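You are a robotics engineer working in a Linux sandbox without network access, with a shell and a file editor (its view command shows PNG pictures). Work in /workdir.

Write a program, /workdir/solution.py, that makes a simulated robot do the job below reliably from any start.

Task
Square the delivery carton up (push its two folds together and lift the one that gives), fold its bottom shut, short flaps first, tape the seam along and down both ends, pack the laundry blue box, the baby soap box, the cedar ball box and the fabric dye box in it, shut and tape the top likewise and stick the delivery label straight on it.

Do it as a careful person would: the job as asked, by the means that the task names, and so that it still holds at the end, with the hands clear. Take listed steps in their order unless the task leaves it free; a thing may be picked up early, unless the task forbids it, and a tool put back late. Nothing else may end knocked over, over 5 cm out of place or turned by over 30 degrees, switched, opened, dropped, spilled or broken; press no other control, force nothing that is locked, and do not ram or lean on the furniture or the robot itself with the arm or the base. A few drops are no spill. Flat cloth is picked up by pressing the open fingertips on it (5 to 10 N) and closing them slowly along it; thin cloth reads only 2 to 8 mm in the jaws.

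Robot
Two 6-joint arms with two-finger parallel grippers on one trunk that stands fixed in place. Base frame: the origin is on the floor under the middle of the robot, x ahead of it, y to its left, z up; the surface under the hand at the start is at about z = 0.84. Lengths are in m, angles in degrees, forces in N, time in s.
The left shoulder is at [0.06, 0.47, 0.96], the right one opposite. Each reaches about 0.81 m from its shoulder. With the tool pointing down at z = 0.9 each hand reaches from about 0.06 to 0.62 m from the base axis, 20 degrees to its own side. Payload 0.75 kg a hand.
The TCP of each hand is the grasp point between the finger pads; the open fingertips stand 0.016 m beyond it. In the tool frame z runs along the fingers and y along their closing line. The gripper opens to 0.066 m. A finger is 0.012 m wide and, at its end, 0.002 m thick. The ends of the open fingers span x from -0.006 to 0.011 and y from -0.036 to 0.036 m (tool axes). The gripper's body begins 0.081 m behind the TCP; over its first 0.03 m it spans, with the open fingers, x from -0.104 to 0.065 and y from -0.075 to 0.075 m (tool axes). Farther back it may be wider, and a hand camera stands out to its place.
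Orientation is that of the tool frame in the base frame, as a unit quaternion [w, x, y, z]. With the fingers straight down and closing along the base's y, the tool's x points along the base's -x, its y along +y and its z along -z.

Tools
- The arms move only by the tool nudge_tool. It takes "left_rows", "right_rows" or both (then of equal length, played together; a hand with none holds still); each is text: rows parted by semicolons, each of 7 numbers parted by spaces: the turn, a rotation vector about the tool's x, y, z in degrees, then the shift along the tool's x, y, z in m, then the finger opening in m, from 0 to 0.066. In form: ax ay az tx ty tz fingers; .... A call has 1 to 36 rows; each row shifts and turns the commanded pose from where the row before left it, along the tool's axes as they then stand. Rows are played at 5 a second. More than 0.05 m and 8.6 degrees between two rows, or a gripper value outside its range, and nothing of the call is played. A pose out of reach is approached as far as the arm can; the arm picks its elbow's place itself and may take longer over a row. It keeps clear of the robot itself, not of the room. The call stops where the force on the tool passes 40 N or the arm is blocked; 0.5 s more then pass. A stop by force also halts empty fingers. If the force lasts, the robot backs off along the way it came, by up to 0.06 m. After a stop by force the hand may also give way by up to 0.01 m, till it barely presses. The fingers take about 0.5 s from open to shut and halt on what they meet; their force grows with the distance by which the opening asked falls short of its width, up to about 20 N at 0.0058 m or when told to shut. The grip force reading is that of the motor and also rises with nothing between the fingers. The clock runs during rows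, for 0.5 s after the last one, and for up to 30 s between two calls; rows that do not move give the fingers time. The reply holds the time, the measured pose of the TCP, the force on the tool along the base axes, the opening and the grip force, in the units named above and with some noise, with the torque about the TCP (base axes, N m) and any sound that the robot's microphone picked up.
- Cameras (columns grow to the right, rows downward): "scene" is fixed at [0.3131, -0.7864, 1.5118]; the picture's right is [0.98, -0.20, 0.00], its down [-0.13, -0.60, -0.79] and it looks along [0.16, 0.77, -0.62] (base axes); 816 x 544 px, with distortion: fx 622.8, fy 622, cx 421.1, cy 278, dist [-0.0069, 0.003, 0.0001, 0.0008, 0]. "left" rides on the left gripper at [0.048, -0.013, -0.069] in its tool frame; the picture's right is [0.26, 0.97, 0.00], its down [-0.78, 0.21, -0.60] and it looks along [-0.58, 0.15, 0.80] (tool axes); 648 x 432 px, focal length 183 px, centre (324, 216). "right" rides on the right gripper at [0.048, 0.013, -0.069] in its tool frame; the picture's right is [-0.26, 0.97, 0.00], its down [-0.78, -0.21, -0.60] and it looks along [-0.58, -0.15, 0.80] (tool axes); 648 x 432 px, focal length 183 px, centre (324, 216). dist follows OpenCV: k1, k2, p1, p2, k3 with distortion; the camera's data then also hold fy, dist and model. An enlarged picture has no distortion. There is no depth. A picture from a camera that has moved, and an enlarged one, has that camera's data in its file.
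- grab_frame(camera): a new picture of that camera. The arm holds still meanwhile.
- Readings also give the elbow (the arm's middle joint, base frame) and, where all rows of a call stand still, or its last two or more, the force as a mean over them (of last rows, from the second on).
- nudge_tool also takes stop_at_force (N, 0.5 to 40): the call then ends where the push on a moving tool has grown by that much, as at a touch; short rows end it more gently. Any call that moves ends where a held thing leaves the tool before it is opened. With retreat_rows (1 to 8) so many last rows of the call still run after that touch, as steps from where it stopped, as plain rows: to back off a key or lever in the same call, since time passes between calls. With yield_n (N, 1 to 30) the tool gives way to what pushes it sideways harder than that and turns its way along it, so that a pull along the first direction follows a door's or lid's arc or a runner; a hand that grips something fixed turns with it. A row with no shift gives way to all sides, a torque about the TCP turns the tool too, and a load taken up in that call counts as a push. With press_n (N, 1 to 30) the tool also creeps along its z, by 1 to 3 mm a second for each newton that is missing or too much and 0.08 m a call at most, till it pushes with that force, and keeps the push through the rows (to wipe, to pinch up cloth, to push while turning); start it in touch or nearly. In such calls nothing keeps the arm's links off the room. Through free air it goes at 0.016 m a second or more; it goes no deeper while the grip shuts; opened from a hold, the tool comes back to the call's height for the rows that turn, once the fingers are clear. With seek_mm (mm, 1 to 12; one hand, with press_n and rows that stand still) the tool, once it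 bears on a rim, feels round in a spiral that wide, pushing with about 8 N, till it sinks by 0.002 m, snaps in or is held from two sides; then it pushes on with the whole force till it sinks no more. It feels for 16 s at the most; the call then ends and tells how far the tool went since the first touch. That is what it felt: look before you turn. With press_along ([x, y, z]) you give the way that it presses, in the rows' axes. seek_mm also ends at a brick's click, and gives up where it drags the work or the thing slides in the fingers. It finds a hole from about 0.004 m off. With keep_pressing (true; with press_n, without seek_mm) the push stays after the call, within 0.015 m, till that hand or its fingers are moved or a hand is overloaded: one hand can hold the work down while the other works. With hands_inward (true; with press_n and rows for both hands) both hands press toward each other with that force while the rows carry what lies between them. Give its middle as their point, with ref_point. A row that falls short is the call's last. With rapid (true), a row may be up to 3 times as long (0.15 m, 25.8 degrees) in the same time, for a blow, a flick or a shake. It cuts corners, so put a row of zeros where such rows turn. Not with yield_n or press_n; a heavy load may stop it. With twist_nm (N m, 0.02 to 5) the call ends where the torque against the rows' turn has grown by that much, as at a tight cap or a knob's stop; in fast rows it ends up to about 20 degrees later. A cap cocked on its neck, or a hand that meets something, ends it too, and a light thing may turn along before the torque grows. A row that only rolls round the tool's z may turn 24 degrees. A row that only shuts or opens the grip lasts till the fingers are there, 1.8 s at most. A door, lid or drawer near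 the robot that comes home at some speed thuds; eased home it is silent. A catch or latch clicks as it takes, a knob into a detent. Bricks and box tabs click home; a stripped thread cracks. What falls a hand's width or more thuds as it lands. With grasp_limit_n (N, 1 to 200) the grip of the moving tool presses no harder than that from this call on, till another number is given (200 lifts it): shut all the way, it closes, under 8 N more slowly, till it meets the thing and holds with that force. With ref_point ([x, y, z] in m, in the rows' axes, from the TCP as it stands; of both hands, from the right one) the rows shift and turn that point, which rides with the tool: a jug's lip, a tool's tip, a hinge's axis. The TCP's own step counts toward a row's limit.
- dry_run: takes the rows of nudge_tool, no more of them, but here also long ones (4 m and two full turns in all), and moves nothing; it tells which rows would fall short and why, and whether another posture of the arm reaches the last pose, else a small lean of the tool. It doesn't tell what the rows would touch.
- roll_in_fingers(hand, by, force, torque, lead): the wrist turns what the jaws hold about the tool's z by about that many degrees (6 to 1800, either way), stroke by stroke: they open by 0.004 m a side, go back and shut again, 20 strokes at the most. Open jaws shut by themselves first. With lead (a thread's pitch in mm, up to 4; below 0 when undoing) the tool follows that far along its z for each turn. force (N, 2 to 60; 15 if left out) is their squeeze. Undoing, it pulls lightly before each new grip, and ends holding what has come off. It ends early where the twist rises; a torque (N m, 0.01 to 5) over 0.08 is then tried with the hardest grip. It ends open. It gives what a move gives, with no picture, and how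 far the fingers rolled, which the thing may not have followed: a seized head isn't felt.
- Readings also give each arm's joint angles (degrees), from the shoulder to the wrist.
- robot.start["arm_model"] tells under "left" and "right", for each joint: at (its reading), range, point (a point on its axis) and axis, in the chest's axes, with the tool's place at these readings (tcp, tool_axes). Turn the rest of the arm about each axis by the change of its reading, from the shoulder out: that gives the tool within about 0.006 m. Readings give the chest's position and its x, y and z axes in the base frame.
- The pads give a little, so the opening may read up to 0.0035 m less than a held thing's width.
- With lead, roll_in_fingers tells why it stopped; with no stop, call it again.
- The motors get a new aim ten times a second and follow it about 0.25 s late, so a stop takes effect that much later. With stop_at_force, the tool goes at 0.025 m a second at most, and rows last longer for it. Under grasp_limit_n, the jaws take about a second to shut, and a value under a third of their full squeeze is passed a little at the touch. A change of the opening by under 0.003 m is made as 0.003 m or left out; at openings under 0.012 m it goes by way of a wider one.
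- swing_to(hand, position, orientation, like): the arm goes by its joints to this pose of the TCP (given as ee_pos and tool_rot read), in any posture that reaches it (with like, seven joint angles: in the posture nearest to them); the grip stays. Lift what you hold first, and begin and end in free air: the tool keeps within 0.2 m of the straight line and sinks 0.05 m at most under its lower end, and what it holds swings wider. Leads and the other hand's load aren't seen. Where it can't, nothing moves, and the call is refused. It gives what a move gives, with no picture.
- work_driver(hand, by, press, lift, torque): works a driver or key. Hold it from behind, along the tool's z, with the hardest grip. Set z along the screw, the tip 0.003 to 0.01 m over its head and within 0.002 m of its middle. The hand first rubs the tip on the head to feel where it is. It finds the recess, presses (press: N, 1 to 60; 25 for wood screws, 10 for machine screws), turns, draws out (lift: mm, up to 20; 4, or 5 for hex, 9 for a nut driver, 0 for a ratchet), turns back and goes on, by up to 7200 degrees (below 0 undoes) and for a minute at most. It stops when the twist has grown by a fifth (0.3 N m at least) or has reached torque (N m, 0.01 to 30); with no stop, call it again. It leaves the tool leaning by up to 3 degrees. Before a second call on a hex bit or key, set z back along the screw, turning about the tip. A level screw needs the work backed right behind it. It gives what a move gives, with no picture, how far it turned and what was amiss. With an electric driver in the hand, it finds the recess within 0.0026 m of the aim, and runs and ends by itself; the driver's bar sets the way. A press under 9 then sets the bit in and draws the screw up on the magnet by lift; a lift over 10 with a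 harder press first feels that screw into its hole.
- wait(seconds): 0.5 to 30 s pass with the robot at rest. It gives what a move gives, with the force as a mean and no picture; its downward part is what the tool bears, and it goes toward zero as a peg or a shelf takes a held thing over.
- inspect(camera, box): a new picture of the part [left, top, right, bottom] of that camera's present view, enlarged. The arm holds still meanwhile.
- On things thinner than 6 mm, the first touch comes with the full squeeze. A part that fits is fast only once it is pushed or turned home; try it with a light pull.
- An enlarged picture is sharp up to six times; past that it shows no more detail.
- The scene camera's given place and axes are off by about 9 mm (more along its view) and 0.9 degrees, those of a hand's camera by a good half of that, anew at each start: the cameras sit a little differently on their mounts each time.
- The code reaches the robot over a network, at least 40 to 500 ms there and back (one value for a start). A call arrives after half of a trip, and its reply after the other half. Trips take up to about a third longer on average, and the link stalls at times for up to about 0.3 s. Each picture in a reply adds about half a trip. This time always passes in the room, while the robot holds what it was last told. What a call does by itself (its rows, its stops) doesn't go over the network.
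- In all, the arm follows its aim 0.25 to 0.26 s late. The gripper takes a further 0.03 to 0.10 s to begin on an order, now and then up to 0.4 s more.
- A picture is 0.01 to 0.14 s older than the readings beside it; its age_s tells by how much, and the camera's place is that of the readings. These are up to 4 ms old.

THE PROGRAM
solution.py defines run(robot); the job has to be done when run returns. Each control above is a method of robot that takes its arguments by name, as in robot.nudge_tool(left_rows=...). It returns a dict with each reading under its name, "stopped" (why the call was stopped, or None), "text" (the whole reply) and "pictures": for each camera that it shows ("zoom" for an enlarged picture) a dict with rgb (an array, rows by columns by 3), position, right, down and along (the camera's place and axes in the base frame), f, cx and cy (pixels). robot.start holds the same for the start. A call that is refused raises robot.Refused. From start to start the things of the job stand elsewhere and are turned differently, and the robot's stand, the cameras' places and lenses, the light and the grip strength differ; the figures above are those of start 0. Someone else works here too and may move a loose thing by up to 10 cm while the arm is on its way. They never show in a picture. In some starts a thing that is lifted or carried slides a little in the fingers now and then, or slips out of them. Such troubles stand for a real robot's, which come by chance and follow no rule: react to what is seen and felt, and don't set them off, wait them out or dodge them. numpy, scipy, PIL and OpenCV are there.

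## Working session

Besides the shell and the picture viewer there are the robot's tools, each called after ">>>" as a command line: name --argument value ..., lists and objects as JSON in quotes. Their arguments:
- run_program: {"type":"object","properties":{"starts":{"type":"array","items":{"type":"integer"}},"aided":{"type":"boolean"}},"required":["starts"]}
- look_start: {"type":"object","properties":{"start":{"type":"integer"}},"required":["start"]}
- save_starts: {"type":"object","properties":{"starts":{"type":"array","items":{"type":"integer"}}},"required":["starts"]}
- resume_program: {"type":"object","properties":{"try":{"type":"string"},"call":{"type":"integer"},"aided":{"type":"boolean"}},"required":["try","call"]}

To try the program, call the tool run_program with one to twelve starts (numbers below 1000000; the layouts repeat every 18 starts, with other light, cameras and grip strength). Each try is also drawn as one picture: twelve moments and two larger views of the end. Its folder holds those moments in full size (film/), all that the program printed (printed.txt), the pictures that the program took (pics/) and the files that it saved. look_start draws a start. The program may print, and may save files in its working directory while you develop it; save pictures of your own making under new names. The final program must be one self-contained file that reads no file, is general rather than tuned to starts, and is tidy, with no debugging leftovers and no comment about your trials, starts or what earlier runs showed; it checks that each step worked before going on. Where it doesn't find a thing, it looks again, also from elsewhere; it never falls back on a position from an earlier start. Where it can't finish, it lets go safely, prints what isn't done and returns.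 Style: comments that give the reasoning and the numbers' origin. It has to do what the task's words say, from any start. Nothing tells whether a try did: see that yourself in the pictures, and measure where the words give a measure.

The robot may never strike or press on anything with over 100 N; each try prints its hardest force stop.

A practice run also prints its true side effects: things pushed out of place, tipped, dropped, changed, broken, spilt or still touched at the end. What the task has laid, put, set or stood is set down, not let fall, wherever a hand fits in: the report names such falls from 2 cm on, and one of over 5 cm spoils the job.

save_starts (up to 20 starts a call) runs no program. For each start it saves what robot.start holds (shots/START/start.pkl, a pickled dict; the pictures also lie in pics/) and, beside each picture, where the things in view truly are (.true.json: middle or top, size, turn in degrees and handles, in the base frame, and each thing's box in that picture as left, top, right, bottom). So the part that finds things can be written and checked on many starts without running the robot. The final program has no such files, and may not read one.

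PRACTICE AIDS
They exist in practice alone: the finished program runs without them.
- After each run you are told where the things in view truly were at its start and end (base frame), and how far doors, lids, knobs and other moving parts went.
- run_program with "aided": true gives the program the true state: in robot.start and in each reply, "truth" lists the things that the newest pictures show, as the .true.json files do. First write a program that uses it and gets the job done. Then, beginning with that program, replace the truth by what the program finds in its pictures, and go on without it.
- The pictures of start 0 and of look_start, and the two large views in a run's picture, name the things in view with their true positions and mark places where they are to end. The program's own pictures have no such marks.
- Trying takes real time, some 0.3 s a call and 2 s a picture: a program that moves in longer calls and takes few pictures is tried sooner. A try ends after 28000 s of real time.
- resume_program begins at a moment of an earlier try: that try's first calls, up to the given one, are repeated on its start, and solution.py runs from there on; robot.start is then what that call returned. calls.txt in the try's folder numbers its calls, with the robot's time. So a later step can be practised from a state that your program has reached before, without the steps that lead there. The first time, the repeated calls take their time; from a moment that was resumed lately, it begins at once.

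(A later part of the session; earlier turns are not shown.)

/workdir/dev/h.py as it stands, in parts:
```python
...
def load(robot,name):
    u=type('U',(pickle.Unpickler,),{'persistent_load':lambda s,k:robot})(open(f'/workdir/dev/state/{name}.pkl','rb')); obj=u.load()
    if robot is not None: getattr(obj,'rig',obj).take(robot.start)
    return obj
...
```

View /tmp/m.png

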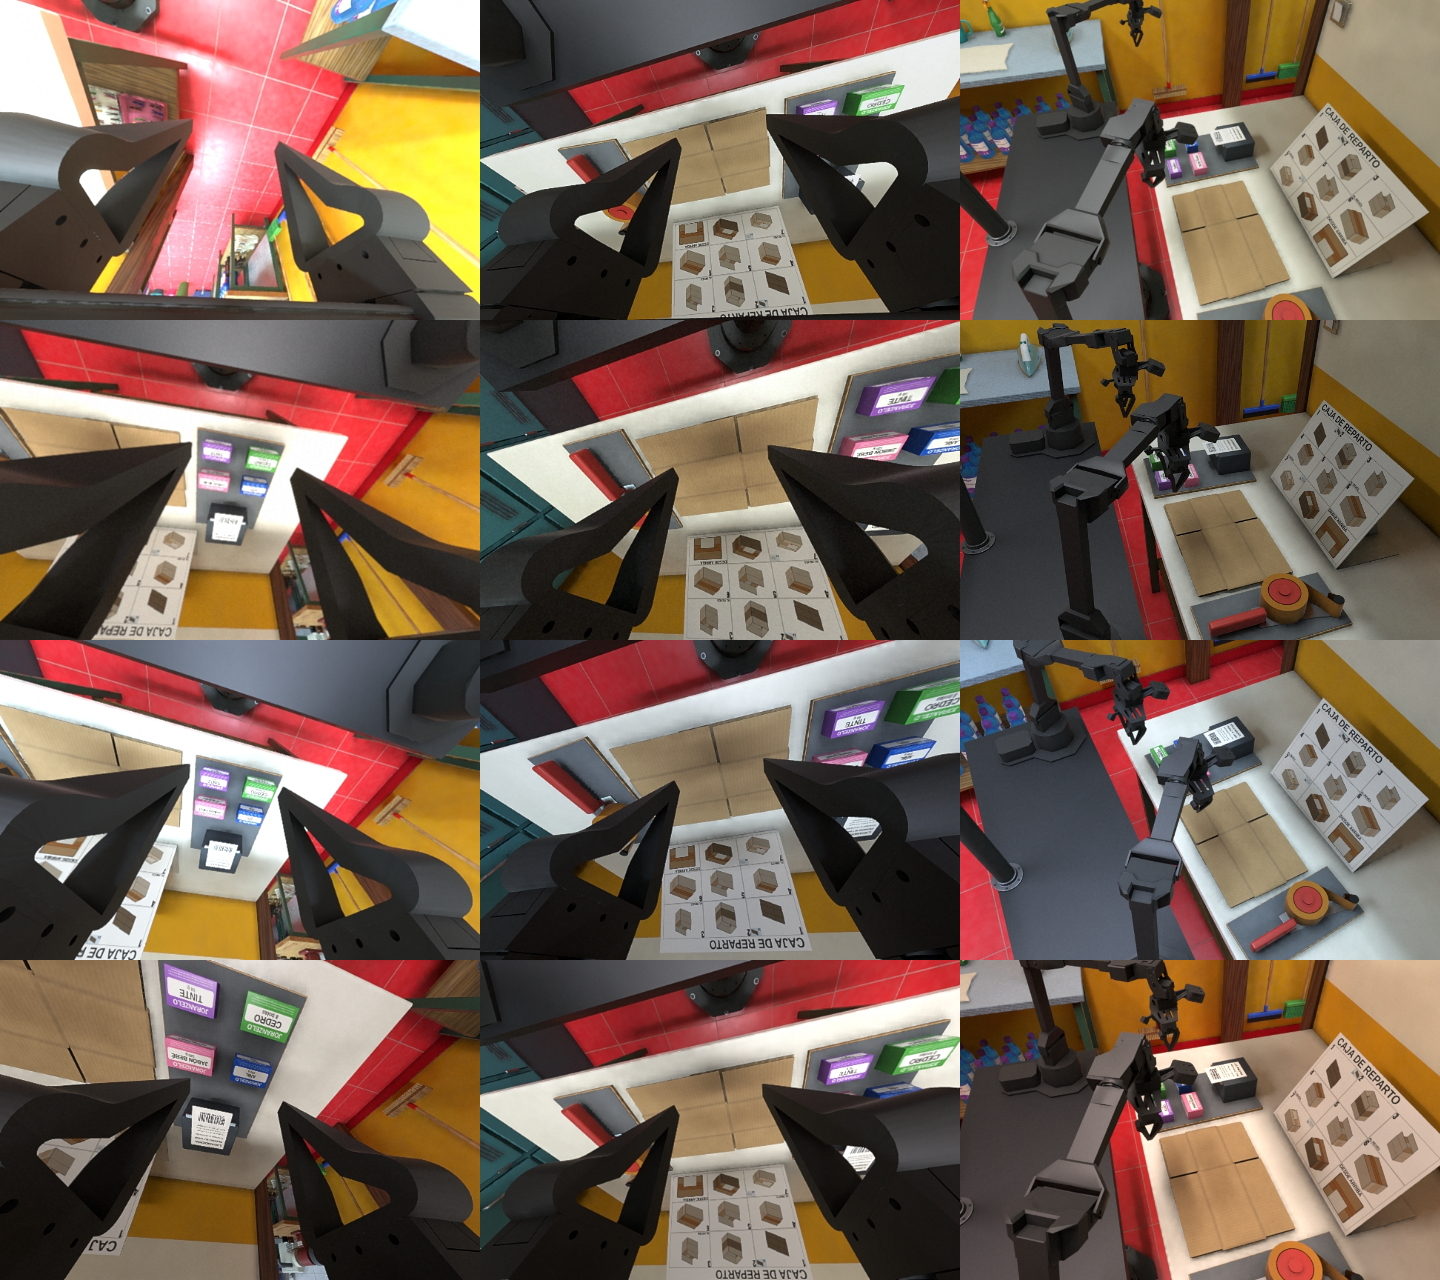

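```bash
cd /workdir/dev && python3 - <<'E'
import pickle,numpy as np,cv2,glob
ids,A=pickle.load(open('/tmp/expo.pkl','rb'))
print('left nan',ids[np.isnan(A[:,0,0])],'right nan',ids[np.isnan(A[:,1,0])],len(ids))
rows=[]
for s in ids:
    S=pickle.load(open(f'/workdir/shots/{s}/start.pkl','rb'))
    im=S['pictures']['left']['rgb']; im2=S['pictures']['right']['rgb']
    rows.append((s,s%18,im.mean(),np.median(im.mean(-1)),(im.max(-1)>250).mean(),(im2.max(-1)>250).mean(),*S['left_ee_pos'],S['pictures']['left']['f']))
rows=np.array(rows); np.set_printoptions(suppress=True,linewidth=200)
print(rows[np.argsort(-rows[:,4])[:14]].round(2)); print(rows[np.argsort(-rows[:,5])[:4]].round(2))
L=list(ids[np.isnan(A[:,0,0])])[:16]
ims=[cv2.putText(cv2.resize(cv2.imread(f'/workdir/shots/{s}/pics/000_left.png'),(360,240)),str(s),(5,25),0,.9,(0,255,0),2) for s in L]
ims+=[0*ims[0]]*(-len(ims)%4)
cv2.imwrite('/tmp/m.png',np.vstack([np.hstack(ims[i:i+4]) for i in range(0,len(ims),4)]))
E
```

```text
left nan [   4   10   13   14   17   18   20   22   25   29   30   32   34   35
   37   38   40   45   46   49   50  100  103  104  106  107  109  112
  122  124  126  127  128  130  134  135  136  140  146  148  151  154
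  158 1002] right nan [] 116
[[1002.     12.    137.67  137.67    0.41    0.      0.33    0.72    1.05  182.7 ]
 [ 158.     14.    131.48  137.67    0.4     0.09    0.35    0.69    1.05  182.7 ]
 [  37.      1.    101.16   96.      0.16    0.01    0.33    0.72    1.05  182.7 ]
 [ 103.     13.    101.58   96.33    0.14    0.05    0.32    0.72    1.05  182.7 ]
 [  52.     16.     97.67   84.67    0.11    0.01    0.32    0.14    1.06  182.7 ]
 [   9.      9.    103.03  100.      0.1     0.      0.27    0.1     1.1   182.7 ]
 [ 150.      6.    105.47   99.33    0.1     0.02    0.35    0.23    1.06  182.7 ]
 [ 127.      1.     97.36   88.67    0.1     0.01    0.33    0.72    1.05  182.7 ]
 [ 124.     16.     97.83   88.      0.09    0.06    0.33    0.72    1.05  182.7 ]
 [ 120.     12.    101.1    89.67    0.09    0.      0.31    0.16    1.06  182.7 ]
 [ 155.     11.    106.17   99.      0.09    0.03    0.32    0.16    1.06  182.7 ]
 [ 144.      0.    109.12  103.67    0.09    0.      0.26    0.12    1.1   182.7 ]
 [ 102.     12.    102.81   97.33    0.09    0.      0.31    0.17    1.06  182.7 ]
 [  24.      6.    100.     93.33    0.09    0.09    0.36    0.22    1.06  182.7 ]]
[[ 19.     1.    91.05  82.33   0.04   0.09   0.31   0.17   1.06 182.7 ]
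 [113.     5.    92.    89.     0.01   0.09   0.31   0.16   1.09 182.7 ]
 [ 24.     6.   100.    93.33   0.09   0.09   0.36   0.22   1.06 182.7 ]
 [158.    14.   131.48 137.67   0.4    0.09   0.35   0.69   1.05 182.7 ]]
```

View /tmp/m.png

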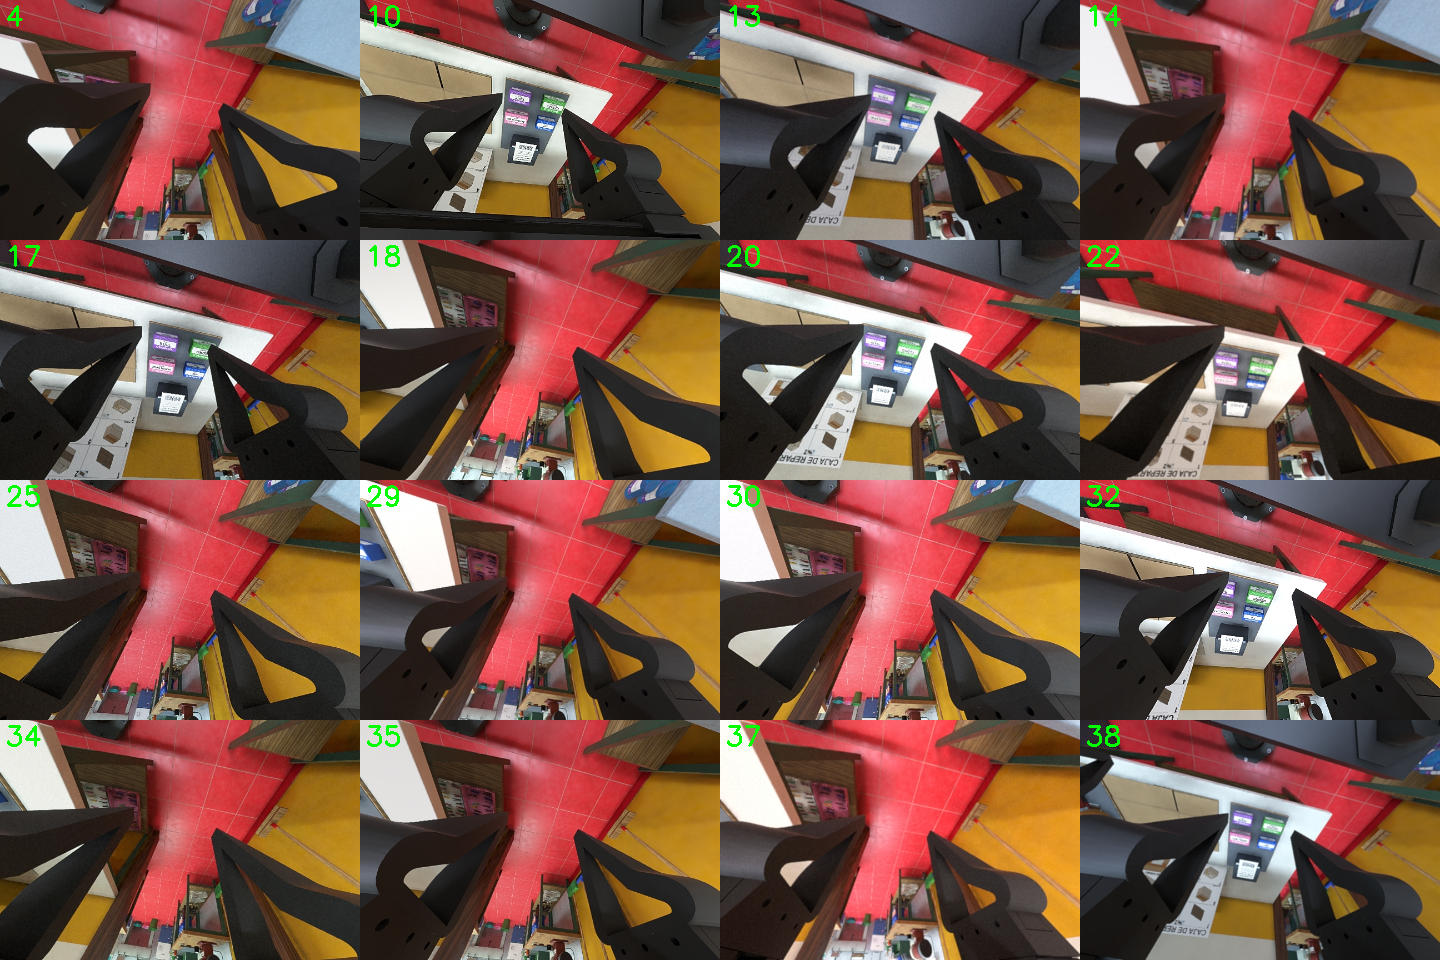

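```bash
cd /workdir/dev && python3 - <<'E'
import cv2,glob,numpy as np
F=sorted(glob.glob('/workdir/runs/119_start1002/pics/*left.png')); print(len(F))
ims=[cv2.putText(cv2.resize(cv2.imread(f),(480,320)),f[-13:-4],(5,25),0,.7,(0,255,0),2) for f in F[1:13]]
cv2.imwrite('/tmp/m.png',np.vstack([np.hstack(ims[i:i+3]) for i in range(0,len(ims),3)]))
E
grep -n "colours\|likeness\|\.rgb\|\.raw\|sample(" /workdir/src/[l-q]*.py
```

```text
31
/workdir/src/n_tape.py:37:            tint = np.log(view.sample(pixels) + 4) @ vec(1, -1, 0)
/workdir/src/p_pack.py:96:            near = spot(views, box.colours, box.pose.p[:2] - 0.2, box.pose.p[:2] + 0.2, TABLE + 0.03, 0.04)
/workdir/src/p_pack.py:97:            tries = [Thing(box.name, box.colours, size) for size in (box.size, box.size[[0, 2, 1]])]
/workdir/src/p_pack.py:194:            shown = likeness(view.sample(view.pixels(points)), box.colours)[view.sees(points, carton.blocks())]
/workdir/src/q_label.py:38:        if likeness(view.sample(view.pixels(place)), ['white'])[view.sees(place)].sum() > 6:
```

View /tmp/m.png

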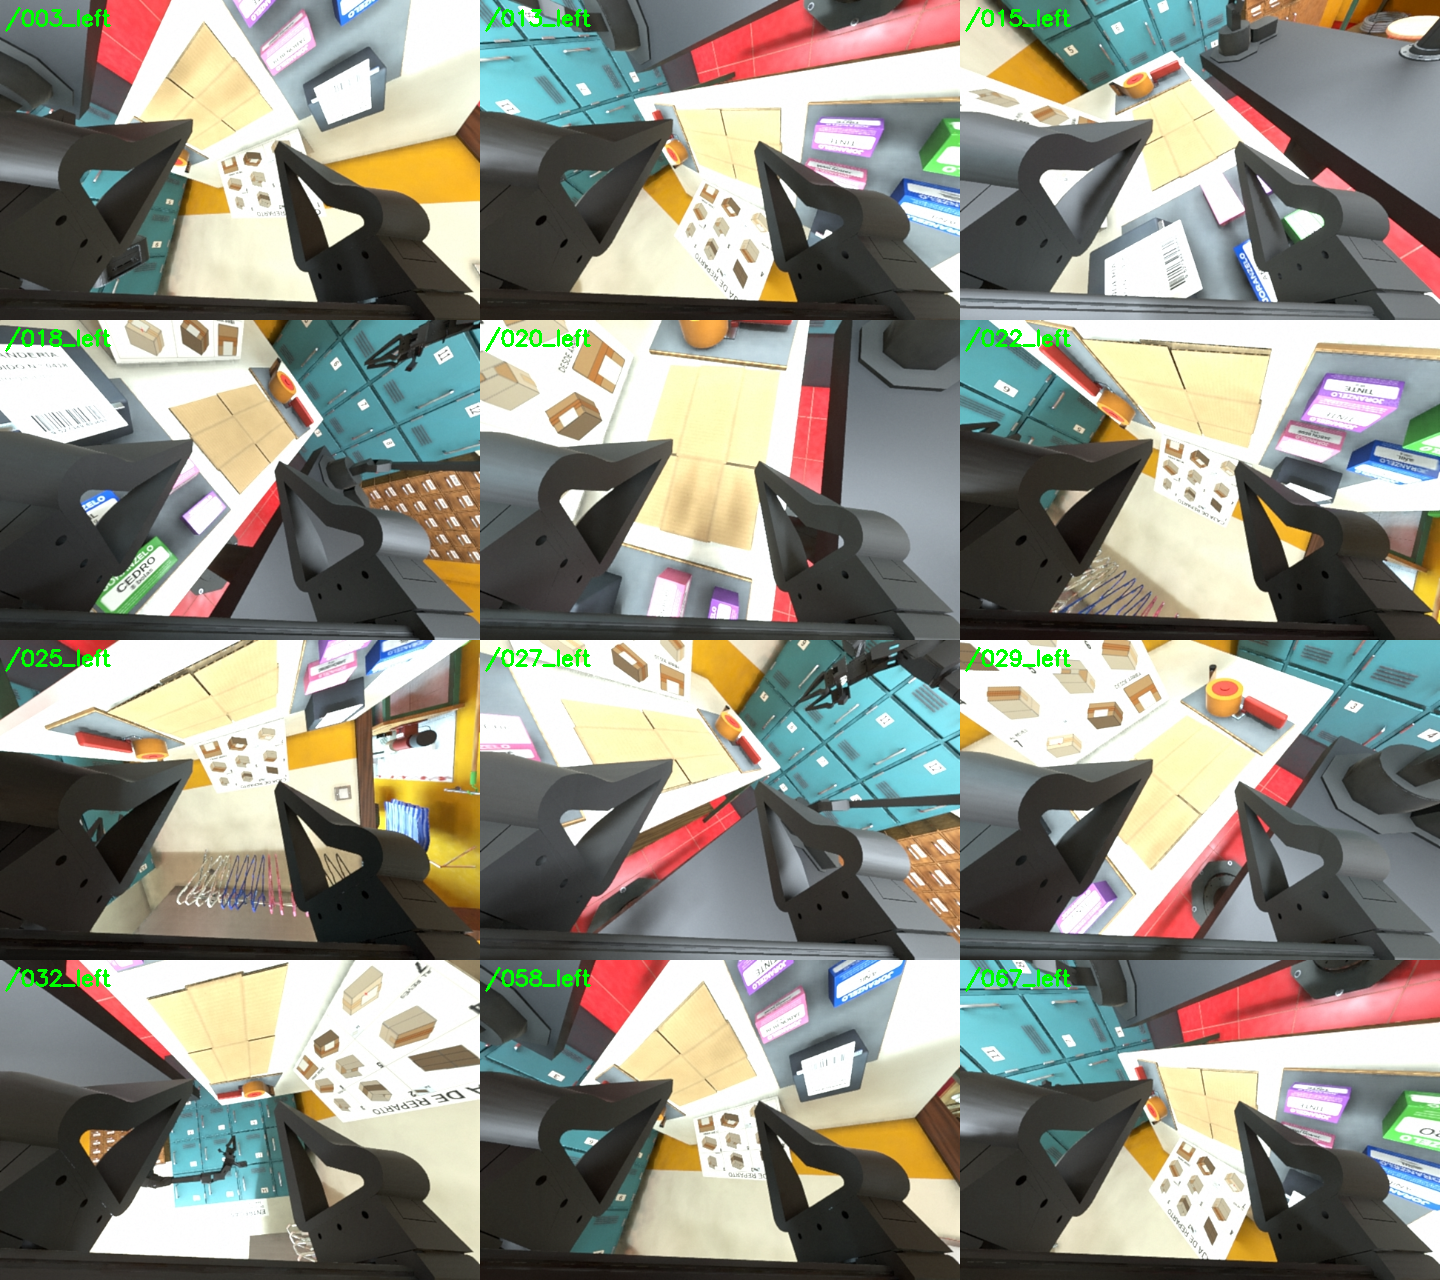

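```bash
cd /workdir && cat src/n_tape.py
```

```text
from m_close import *
# ---------------------------------------------------------------- taping

TAIL = LID - 0.052  # the roller goes this far down the end walls; the tape then reaches 60 mm down
LANES = -0.002, -0.01  # where the roller runs, from the seam toward the robot
GUN_DEPTH = 0.053  # how far below the handle's axis the TCP is, when the handle lies at the fingers' roots


def gun_at(roller, seam, lean):
    """The gun with its roller at a point, for taping toward the heading `seam`; at lean 0 its handle is upright."""
    ahead = rot_z(seam) @ X
    x, y = -cosd(lean) * Z - sind(lean) * ahead, sind(lean) * Z - cosd(lean) * ahead
    R = np.column_stack([x, y, np.cross(x, y)])
    return Pose(roller - R @ ROLLER, R)


def twisted(gun, force, give):
    """The gun turned about the grip by `give` degrees per N m of its own weight and of a force on its roller."""
    grip, axis = gun(HANDLE), gun.R[:, 2]
    torque = np.cross(gun(ROLLER) - grip, force) + np.cross(gun((0.02, 0, 0)) - grip, -1.7 * Z)
    return gun.turned(give * axis * (axis @ torque), grip)


def tape_contrast(views, carton, side):
    """How much redder than the card beside it the seam shows, every 4 mm: on the lid (side 0) or down an end wall.

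    In log(red/green), tape differs from card by 0.08 in deep shade and by 0.2 in the light."""
    spots = ([(side * END, LID - drop) for drop in np.arange(0.008, 0.053, 0.004)] if side
             else [(x, LID) for x in np.arange(0.008 - END, END - 0.007, 0.004)])
    across = np.outer((0.008, 0.012, 0.016, 0.036, 0.044, 0.052), (-1, 1)).ravel()  # the tape is 48 mm wide
    points = carton.pose([[(x, y, z) for y in across] for x, z in spots])
    normal = carton.pose.R @ (side * X if side else Z)
    contrast, sharpness = np.zeros((2, len(views), len(spots)))
    for index, view in enumerate(views):
        if unit(view.pose.p - points[0, 0]) @ normal > 0.3:
            pixels = view.pixels(points)
            tint = np.log(view.sample(pixels) + 4) @ vec(1, -1, 0)
            contrast[index] = np.median(tint[:, :6], 1) - np.median(tint[:, 6:], 1)
            sharpness[index] = (np.linalg.norm(np.gradient(pixels[:, 0], axis=0), axis=1)
                                * view.sees(points.reshape(-1, 3)).reshape(tint.shape).all(1))
    # Glare may hide the tape from one camera; a blurred view may hide a gap.
    return np.where(sharpness > sharpness.max(0) / 2, contrast, -1).max(0)[sharpness.any(0)]


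class Taping:
    """Takes the tape gun, tapes the seam that faces up, and lays the gun down."""

    def over_handle(self, gun, along, depth):
        """The right tool over the handle of the lying gun, its TCP that far below the handle's axis."""
        return Pose(gun((along, HANDLE[1], -depth)), aim(heading(gun.R[:, 0]), 90))

    def reach_for_gun(self, along, depth, above, opening):
        """Bring the right hand over the lying gun's handle, and see from there that it has not been moved."""
        for _ in range(4):
            self.travel(self.right, self.over_handle(self.gun.pose, along, depth) + above * Z, opening, vec(0, 0, 90, 0, 90, 0))
            if self.stays(self.gun, self.right, 0.006):
                self.gun_home = self.gun_home or self.gun.pose
                return self.over_handle(self.gun.pose, along, depth)
            self.see(self.gun, self.right, 0.3, 75)
        raise Trouble('the tape gun does not stay where it was seen')

    def slide_gun(self, goal):
        """Take the lying gun's handle between the fingertips and slide it over its board."""
        rig, right = self.rig, self.right
        start, end = self.reach_for_gun(-0.052, 0.004, 0.08, OPEN), self.over_handle(goal, -0.052, 0.004)
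        rig.move({right: start + 0.035 * Z}, speed=0.08)
        rig.settle(right)
        rig.move({right: start}, speed=0.06)
        rig.settle(right)
        rig.move({right: 0.0}, hold=2)
        rig.move({right: end}, speed=0.06)
        rig.move({right: [0.05, end + 0.07 * Z]})
        self.gun.pose = goal
        self.see(self.gun, right, 0.3, 75)

    def overhanging(self, y):
        """The gun at that y, lying with the place where it is held 27 mm out over the table's edge."""
        point = vec(self.table_edge - y * sind(self.table_slant) - 0.027 - HANDLE[0], y, 0)
        return Pose(point + Z * (self.support(point + ROLL) + self.gun.size[2] / 2))

    def take_gun(self):
        """Between the fingertips the gun would swing down. So its handle is drawn out over the table's edge and
        taken at the fingers' roots, where it lies against the hand."""
        rig, right, gun = self.rig, self.right, self.gun
        self.see(gun, right, 0.3, 75)
        for _ in range(3):
            goal = self.overhanging(gun.pose.p[1])
            if abs(gun.pose(HANDLE)[0] - goal(HANDLE)[0]) < 0.008 and abs(heading(gun.pose.R[:, 0])) < 12:
                break
            self.slide_gun(goal)
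        deep = self.reach_for_gun(HANDLE[0], GUN_DEPTH, 0.125, OPEN)
        rig.move({right: (deep + 0.03 * Z, 0.05)}, speed=0.08)
        rig.settle(right)
        rig.move({right: deep}, speed=0.04)
        rig.settle(right, tries=1)
        rig.move({right: 0.0}, hold=3)
        if not 0.007 < right.opening < 0.017:
            raise Trouble("the gun's handle is not between the fingers' roots")
        self.carry(right, gun, 0.2, -GUN_DEPTH)
        rig.move({right: deep + 0.12 * Z}, speed=0.06)
        self.show_gun()
        self.check_gun()

    def show_gun(self):
        """The gun can slide and swing in the plane of the jaws, which the left camera sees from the side."""
        self.travel(self.right, Pose(self.carton.pose.p * (0, 1, 0) + (0.27, -0.13, 1.1), aim(0, 90)))
        self.watch(self.left, (self.right.pose * self.gun.in_hand).p, 0.26, -15, 5)
        self.see_held(self.gun, self.shots('left', 'scene'))

    def find_gun(self):
        """Look for the gun under the place where it left the hand."""
        gun = self.gun
        gun.pose = Pose(vec(*gun.pose.p[:2], self.support(gun.pose(ROLL)) + gun.size[2] / 2), rot_z(heading(gun.pose.R[:, 0])))
        self.see(gun, self.right, 0.3, 75)

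    def check_gun(self):
        """The fingers toe in, so the jaws are forced open as the handle slides toward their tips."""
        if self.right.opening > self.right.load[2] + 0.002 or abs(self.gun.in_hand.R[2, 0]) > sind(9):
            raise Trouble('the gun has slid in the jaws')

    def gun_has_shifted(self):
        """Over the carton the cameras see the gun to about 5 mm only, so just a larger change is believed."""
        before = self.gun.in_hand
        self.see_held(self.gun, self.track_carton())
        if norm(self.gun.in_hand(ROLLER) - before(ROLLER)) < 0.009:
            self.gun.in_hand = before
        return self.gun.in_hand is not before

    def lay_gun(self, y):
        self.set_down(self.gun, self.overhanging(y), 0.05, vec(0, 0, 90, 0, 90, 0))

    def put_gun_back(self):
        if abs(self.gun.pose.p[1] - self.gun_home.p[1]) > 0.06:  # it cannot be slid up onto its board
            self.take_gun()
            self.lay_gun(self.gun_home.p[1])
        self.slide_gun(self.gun_home)

    def is_gun_back(self):
        return np.abs(self.gun.blocks() - self.gun_home(self.gun.parts)).max() < 0.025

    def hold_lid(self, along):
        """The left fingers come down astride the seam and hold both long flaps shut."""
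        carton, rig, left = self.carton, self.rig, self.left

        def at(angle, dip):
            point = carton.flap(NEAR, angle)((along, 0.056, CARD / 2))
            _, half, z = carton.pose.inv()(point)
            pose = tip(carton.pose((along, 0, z + 0.004)), aim(carton.seam - 180, dip))
            return left.pressing(pose, -Z * np.interp(angle, (52, 90), (0, 19))), min(OPEN, max(2 * half - 0.004, 0.03))

        dip = next((dip for dip in range(50, 30, -4) if left.stretch(at(45, dip)[0] + 0.025 * Z) < REACH), 30)
        self.travel(left, at(45, dip)[0] + 0.025 * Z, OPEN)
        self.carton_stays()
        rig.settle(left)
        rig.move({left: [at(angle, dip) for angle in sweep(50, 90)]}, speed=0.06, hold=1)
        if carton.pose.inv()(left.pose.ahead(TIP).p)[2] > LID + 0.014:
            raise Trouble('the long flaps do not shut')
        carton.flaps[TOP] = 90

    def roller(self, x, z, facing, lean, force):
        """The right tool's pose with the roller pressing on the carton at (x, z) of its seam's plane.

        `facing` is the surface's direction: -90 the right wall, 0 the lid, 90 the left wall. The gun twists about
        the grip by 8 degrees per N m, wrist and pads together, and the arm gives by 1 mm for 0.8 N."""
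        carton = self.carton
        normal = carton.pose.R @ vec(sind(facing), 0, cosd(facing))
        gun = gun_at(carton.pose((x, self.lane, z)) + normal * ROLLER_RADIUS, carton.seam, lean)
        pose = twisted(gun, normal * force, -8) * self.gun.in_hand.inv() - normal * force / 800
        if facing > 0:  # each degree of skew spares the arm 5 mm of its reach
            return pose.turned(np.clip((self.right.stretch(pose) - REACH + 0.025) / 0.005, 0, 5) * Z, gun(ROLLER))
        # Over the lid the wrist is bent backward. Where it would be nearly straight, its last joint would run into
        # its stop, so there the gun is skewed the other way.
        skewed = [pose.turned(-skew * Z, gun(ROLLER)) for skew in (range(22) if facing == 0 else ())]
        return next((at for at in skewed if any(q[4] < 0 and q[3] > 20 and q[5] < 155 for q in self.right.postures(at))), pose)

    def over_the_top(self, start, end):
        """Postures from one call of `roller` to another, across the place where the wrist is straight.

        Keeping the gun upright there would spin the forearm into its stop. So the forearm and the wrist go evenly
        from the one value to the other, and the gun may lean sideways meanwhile; its roller stays where it should be."""
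        right, ahead = self.right, self.carton.pose.R[:, 0]
        first, last = (next((q for q in right.postures(self.roller(*station)) if q[4] * side > 0), None)
                       for station, side in ((start, 1), (end, -1)))
        if first is None or last is None:
            raise Trouble('the gun cannot be brought round the first edge')
        point, postures = self.gun.in_hand(ROLLER), []
        for share in np.linspace(0, 1, 14):
            wanted, q = self.roller(*(vec(*start) + share * (vec(*end) - start))), first + share * (last - first)

            def miss(change):
                pose = right.forward(q + np.insert(change, 3, (0, 0)))
                spin = turn_of(pose.R @ wanted.R.T)
                clear = unit(Z - ahead) * 0.025 * math.radians(norm(spin))  # a roller that leans dips one rim
                return [*(pose(point) - wanted(point) - clear) * 1000, spin @ np.cross(Z, ahead)]

            postures.append(q + np.insert(least_squares(miss, np.zeros(4)).x, 3, (0, 0)))
        return postures

    def roll(self, x, z, facing, lean, force, tries=4, speed=0.05):
        """Move the roller on to a place, steering it by the joints' readings.

        The force readings are all friction. How hard the roller presses shows in how far the soft arm is held
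        back, and it goes deeper till that is right."""
        right, carton = self.right, self.carton
        normal = carton.pose.R @ vec(sind(facing), 0, cosd(facing))
        for _ in range(tries):
            self.rig.move({right: self.roller(x, z, facing, lean, force) + self.steer}, speed=speed)
            is_at, sent_to = ((pose * self.gun.in_hand)(ROLLER) for pose in (right.pose, right.goal))
            miss = (carton.pose((x, self.lane, z)) + normal * ROLLER_RADIUS
                    - twisted(right.pose * self.gun.in_hand, normal * force, 3)(ROLLER))
            if norm(is_at - sent_to) > 0.028:
                raise Trouble('the roller is caught')
            if force:
                sunk = miss @ normal
                lever = np.cross(is_at - right.pose.p, normal) @ right.pose.R[:, 2]
                lacking = force * (1 / 800 + math.radians(4.9) * lever ** 2) - (is_at - sent_to) @ normal
                # Deeper than this the roller has slipped off the lid's edge, or is pushing the carton away.
                deepest = 0.008 if not facing and abs(x) > END - 0.02 else 0.014
                miss = miss - normal * (sunk + (lacking if sunk < deepest else 0))
            self.steer = np.clip(self.steer + 0.7 * miss, -0.02, 0.02)
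            if norm(miss) < 0.003:
                break

    def press_tape(self, places, rips=1, again=None):
        """Roll over some places and listen: the tape rips off its roll for every 20 mm that stick.

        It sticks only within 15 mm of the seam, and the gun tends to creep toward the hand between the jaws. So if
        too few rips are heard, the roller is lifted, and set on harder and in the other lane: at the same places,
        or at those given."""
        wanted, way = self.rig.heard['rip'] + rips, places
        for more in (0, 1.5, 1.5):
            if more:
                self.lift_roller(*way[-1])
                self.lane = LANES[0] if self.gun_has_shifted() else sum(LANES) - self.lane
                way = again or places
                self.lift_roller(*way[0])
            for index, (*place, force) in enumerate(way):
                self.roll(*place, force + more, 2 if index else 6, 0.035)
            if self.rig.heard['rip'] >= wanted:
                break

    def tape_along(self, places):
        """Roll on in steps of 10 mm. A rip comes with every second one, and is overdue at the third."""
        silent = []
        for place in places:
            heard, silent = self.rig.heard['rip'], silent + [place]
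            self.press_tape([place], len(silent) == 3, silent)
            if self.rig.heard['rip'] > heard or len(silent) == 3:
                silent = []

    def lift_roller(self, x, z, facing, lean, _):
        self.roll(x + 0.006 * sind(facing), z + 0.006 * cosd(facing), facing, lean, 0, tries=2)

    def tape(self, aside):
        """One strip up the right wall, along the seam and down the left wall; then the gun is laid down at y = aside."""
        self.take_gun()
        self.hold_lid(0.072)
        self.in_one_piece = False
        self.tape_first_wall()
        # The tails of the two seams overlap. There the tape may catch on the other one and be cut, which does no harm.
        snaps = self.rig.heard['snap']
        self.tape_lid()
        self.tape_last_wall()
        in_one_piece = self.rig.heard['snap'] == snaps
        self.tape_tail()
        self.strips, self.in_one_piece = self.strips + 1, in_one_piece
        self.cut_tape()
        self.lay_gun(aside)

    def is_taped(self):
        if self.carton.flaps[TOP, [FAR, NEAR]].min() < 76:  # a shut flap is seen to 11 degrees; a loose one rests below 65
            return False
        if not (self.in_one_piece and self.shows_tape()):
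            if self.strips < 3:
                return False
            print('! Even after three strips, the tape does not show everywhere.')
        self.strips = 0
        return True

    def tape_first_wall(self):
        self.lane = LANES[0]
        self.travel(self.right, self.roller(-END - 0.05, LID + 0.01, -90, -48, 0), like=vec(0, 0, 90, 90, 60, 110))
        self.check_gun()
        self.gun_has_shifted()
        self.roll(-END - 0.01, TAIL, -90, -55, 0)
        lower, tail, middle, upper, edge = [(-END, z, -90, -55, 6.5)
                                            for z in (TAIL - 0.008, TAIL, LID - 0.031, LID - 0.014, LID - 0.006)]
        self.press_tape([tail, middle], 2, [lower, middle])
        self.track_carton()  # the roller tips it by up to 3 degrees
        self.press_tape([upper], 1, [edge])

    def tape_lid(self):
        carton, rig, left, right = self.carton, self.rig, self.left, self.right
        heard, start, end = rig.heard['rip'], (-END - 0.002, LID, -70, -35, 0), (-END + 0.006, LID + 0.005, 0, 30, 0)
        rig.move({right: self.roller(*start)}, speed=0.06)
        rig.follow({right: self.over_the_top(start, end)})
        self.track_carton()  # if the tape's pull had tipped it, it has now dropped back
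        self.roll(*end)
        # It has to stick right at the first edge, or it is cut there. The long flaps end 7 mm short of the last one.
        places = [(x, LID, 0, np.interp(x, (-END, -0.03, END), (31, 12, 31)), 6)
                  for x in np.linspace(0.008 - END, END - 0.014, 22)]
        self.press_tape(places[:1], rig.heard['rip'] == heard)
        self.tape_along(places[1:9])
        # The tape holds the flaps now. The left hand makes way and holds the carton beside the tape,
        # because the tape's pull would tip it over.
        beside = self.beside_seam()
        rig.move({left: [left.pose + carton.pose.R @ vec(0.02, 0, 0.012), (beside + 0.02 * Z, 0.0)]}, speed=0.08)
        rig.settle(left)
        rig.move({left: [beside, left.pressing(beside, -14 * Z)]}, speed=0.05)
        self.track_carton()
        self.tape_along(places[9:])
        self.track_carton()

    def beside_seam(self):
        return tip(self.carton.pose((0.09, -0.064, LID + 0.005)), aim(self.carton.seam - 222, 21))

    def tape_last_wall(self):
        self.roll(END, LID + 0.005, 15, 50, 0, tries=1)
        self.roll(END + 0.004, LID + 0.003, 55, 75, 0, tries=1)
        # Set on any higher, the roller would climb back onto the edge.
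        places = [(END, LID - drop, 90, 85, 5.5) for drop in (0.022, 0.013, 0.032)]
        self.lift_roller(*places[0])
        self.press_tape(places, 2)

    def tape_tail(self):
        middle, tail, lower = [(END, LID - drop, 90, 85, 5.5) for drop in (0.032, 0.049, 0.055)]
        self.press_tape([tail], 1, [middle, lower])
        self.lift_roller(*tail)

    def cut_tape(self):
        """The blade cuts the tape once the gun is about 0.1 m from where it last stuck. Then the left hand lets go."""
        carton, rig, left, right = self.carton, self.rig, self.left, self.right
        off = self.roller(END, TAIL, 90, 85, 0)
        rig.move({right: [off + carton.pose.R @ vec(0.014, 0.025, 0.02), off + carton.pose.R @ vec(0.018, 0.07, 0.135)]}, speed=0.08)
        beside = self.beside_seam()
        rig.move({left: [beside + 0.015 * Z, beside + carton.pose.R @ vec(0.05, -0.01, 0.04)]})

    def shows_tape(self):
        """Whether the tape shows along the seam and down both ends, without a gap."""
        carton = self.carton
        views = self.shots('left', 'right', 'scene') + [self.watch(self.right, carton.pose((-END, 0, LID - 0.03)), 0.24, 55, 30)]
        self.log('tape', views, carton, carton, None)
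        print('tape', *[np.round(np.percentile(tape_contrast(views, carton, side), (0, 50)) * 100) for side in (-1, 0, 1) if len(tape_contrast(views, carton, side))])
        return all((tape_contrast(views, carton, side) < 0.045).sum() < 2 for side in (-1, 0, 1))
```

```bash
cd /workdir && cat src/q_label.py && sed -n 85,110p src/p_pack.py && sed -n 185,198p src/p_pack.py && cat dev/tints.py
```

```text
from p_pack import *
# ---------------------------------------------------------------- the label

PINCH = 0.012  # how far onto the label the fingertips go
LABEL_Y = 0.036  # its place on the lid, from the seam
LEVEL_JAWS = vec(-65, 25, 95, 90, 45, -20)  # the left arm's posture, in which it need not flip its wrist on the way


class Labelling:
    def put_label(self):
        if not len(self.held['left']):
            self.take_label()
        self.stick_label()

    def is_labelled(self):
        if self.label.pose or len(self.held['left']):
            return False
        self.label.pose = self.carton.pose * Pose((0, LABEL_Y, LID + 0.001))
        self.see(self.label, self.right, 0.27, 60)
        skew = wrap(heading(self.label.pose.R[:, 0]) - self.carton.seam, 180)
        print('label skew', skew)
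        if abs(skew) > 8:
            raise Trouble(f'the label sticks {abs(skew):.0f} degrees askew')
        return True

    def take_label(self):
        """Pinch the end that stands out over the feeder. The hand dips so that its rail clears the board."""
        self.see(self.label, self.left)
        rig, left, label = self.rig, self.left, self.label.pose
        at = tip(label((PINCH - LABEL[0] / 2, 0, 0)), label.R @ aim(0, 18, 90))
        self.travel(left, at + label.R @ vec(-0.035, 0, 0.012), 0.022, LEVEL_JAWS)
        rig.move({left: at + label.R @ vec(-0.022, 0, 0)})
        rig.settle(left)
        rig.move({left: [at, 0.0]}, speed=0.04, hold=2)
        rig.move({left: [at + label.R @ vec(*step) for step in ((-0.01, 0, 0.02), (-0.07, 0, 0.06), (-0.13, 0, 0.1))]},
                 speed=0.05)
        view, place = self.shot('scene'), label([(x, y, 0) for x in (-0.02, 0, 0.02, 0.04) for y in (-0.03, 0, 0.03)])
        if likeness(view.sample(view.pixels(place)), ['white'])[view.sees(place)].sum() > 6:
            raise Trouble('the label has stayed on its feeder')
        self.label.pose = None
        self.held['left'] = aim(0, 18, 90).T @ vec(0.085, 0, -0.05) + vec((-0.04, 0, TIP), (0.04, 0, TIP))

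    def stick_label(self):
        """The label goes lengthwise on the near long flap, as the instruction sheet shows it.

        Its free end hangs 50 mm down, 85 mm ahead of the fingers. That end is set down first and the hand sinks
        backward. The right fingers keep it in place while the left ones slide off the glue, and press it down all
        over; wiping would drag the carton along."""
        carton, rig, left, right = self.carton, self.rig, self.left, self.right

        def holding(x, height):
            return tip(carton.pose((x, LABEL_Y, LID + height)), aim(carton.seam - 180, 22, 90))

        def dab(x, height, force=0):
            return right.pressing(tip(carton.pose((x, LABEL_Y, LID + 0.003 + height)), aim(carton.seam, 55)), -force * Z)

        def press(*places):
            rig.move({right: [pose for x in places for pose in (dab(x, 0.012), dab(x, 0, 7), dab(x, 0, 7), dab(x, 0.012))]},
                     speed=0.04)

        self.travel(left, holding(0.028, 0.085), like=LEVEL_JAWS)
        self.travel(right, dab(-0.095, 0.07), 0.054, vec(20, 20, 80, 30, 95, -115))
        self.carton_stays()
        rig.move({left: holding(0.028, 0.062)})
        rig.settle(left)
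        rig.move({left: [holding(0.028, 0.048), holding(0.038, 0.028), holding(0.043, 0.011)]}, speed=0.03)
        rig.move({right: dab(-0.047, 0.04)})
        rig.settle(right)
        press(-0.047, -0.028, -0.009)
        rig.move({right: dab(-0.009, 0, 6)}, speed=0.04)
        rig.move({left: [0.008, holding(0.07, 0.011), holding(0.13, 0.04)]}, speed=0.03)
        self.held['left'] = ()
        rig.move({right: dab(-0.009, 0.012)}, speed=0.04)
        press(0.009, 0.028, 0.047)
        rig.move({right: 0.016})
        press(0.047, 0.028, 0.009, -0.009, -0.028, -0.047)
        rig.move({right: dab(-0.047, 0.06)})
            self.rig.move({arm: OPEN})
            raise Trouble(f'the {box.name} is not between the jaws')
        if box.holder:
            self.let_go(box)
        self.carry(arm, box, 0.06)

    def find_box(self, box):
        """Look for a box that has been moved, or has fallen and may have rolled onto another side."""
        views, near = [self.shot('scene')], box.pose.p
        for swerve in (0, 35, -35):
            views.append(self.watch(self.left, vec(*near[:2], TABLE), 0.3, swerve, 60))
            near = spot(views, box.colours, box.pose.p[:2] - 0.2, box.pose.p[:2] + 0.2, TABLE + 0.03, 0.04)
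            tries = [Thing(box.name, box.colours, size) for size in (box.size, box.size[[0, 2, 1]])]
            before, box.pose = box.pose, None
            scores = [self.search(it, views, Pose(vec(*near[:2], self.support(near) + it.size[2] / 2)), 0.024, range(0, 180, 15))
                      for it in tries]
            box.pose = before
            if max(scores):
                vars(box).update(vars(tries[int(scores[1] > scores[0] + 0.05)]))
                return
        raise Trouble(f'the {box.name} was not found')

    def handing_place(self, box):
        """Where both hands reach the box: as near the open carton's middle as can be, in case it falls."""
        carton, left, right = self.carton, self.left, self.right
        blocks = self.blocks()
        else:
            self.find_box(box)

    def is_packed(self, box):
        """Whether a fifth of a box's top, by its colour, shows within the carton from above."""
        carton = self.carton
        points = carton.pose([(x, y, FLOOR + 0.03) for x in np.arange(-0.1, 0.101, 0.005) for y in np.arange(-0.065, 0.066, 0.005)])
        for swerve in (None, 0, 40):
            view = self.shot('right') if swerve is None else self.watch(self.right, carton.pose.p, 0.26, swerve, 78)
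            shown = likeness(view.sample(view.pixels(points)), box.colours)[view.sees(points, carton.blocks())]
            print('packed', box.name, (shown > 0.5).sum() * 0.005 ** 2 / (box.size[0] * box.size[1]))
            if (shown > 0.5).sum() * 0.005 ** 2 > box.size[0] * box.size[1] / 5:
                return True
        return False
from job import *
for f in sorted(sum([glob.glob(f'/workdir/runs/{a}*/looks/*_cal.pkl') for a in sys.argv[1:]],[])):
    j,V=undump(f)[:2]; B=j.carton.blocks(); c=j.carton.pose.p; lo,hi=B.min((0,1)),B.max((0,1))
    card=np.array([(x,y,TABLE+.012) for x in np.linspace(lo[0]+.02,hi[0]-.02,8) for y in np.linspace(lo[1]+.02,hi[1]-.02,10)])
    tab=np.array([(hi[0]+d,y,TABLE) for d in (.015,.025) for y in np.linspace(lo[1],hi[1],20)]+[(lo[0]-.015,y,TABLE) for y in np.linspace(lo[1],hi[1],20)])
    o=[]
    for cam in ('left','right','scene'):
        for P in (card,tab):
            rgb=np.concatenate([v.sample(v.pixels(P),v.raw)[v.sees(P)] for v in V if v.camera==cam]); t=rgb*j.rig.tints[cam]
            L=np.log(t+4); o.append('%s %3d%% %3d %+.2f %+.2f'%(cam[0] if P is card else '',100*(rgb.max(1)>245).mean(),np.median(rgb[:,1]),np.median(L[:,0]-L[:,1]),np.median(L[:,2]-L[:,1])))
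        o.append('(%+.2f %+.2f)|'%tuple(np.log(j.rig.tints[cam])[::2]))
    print(f[14:25].replace('start',''),*o)
```

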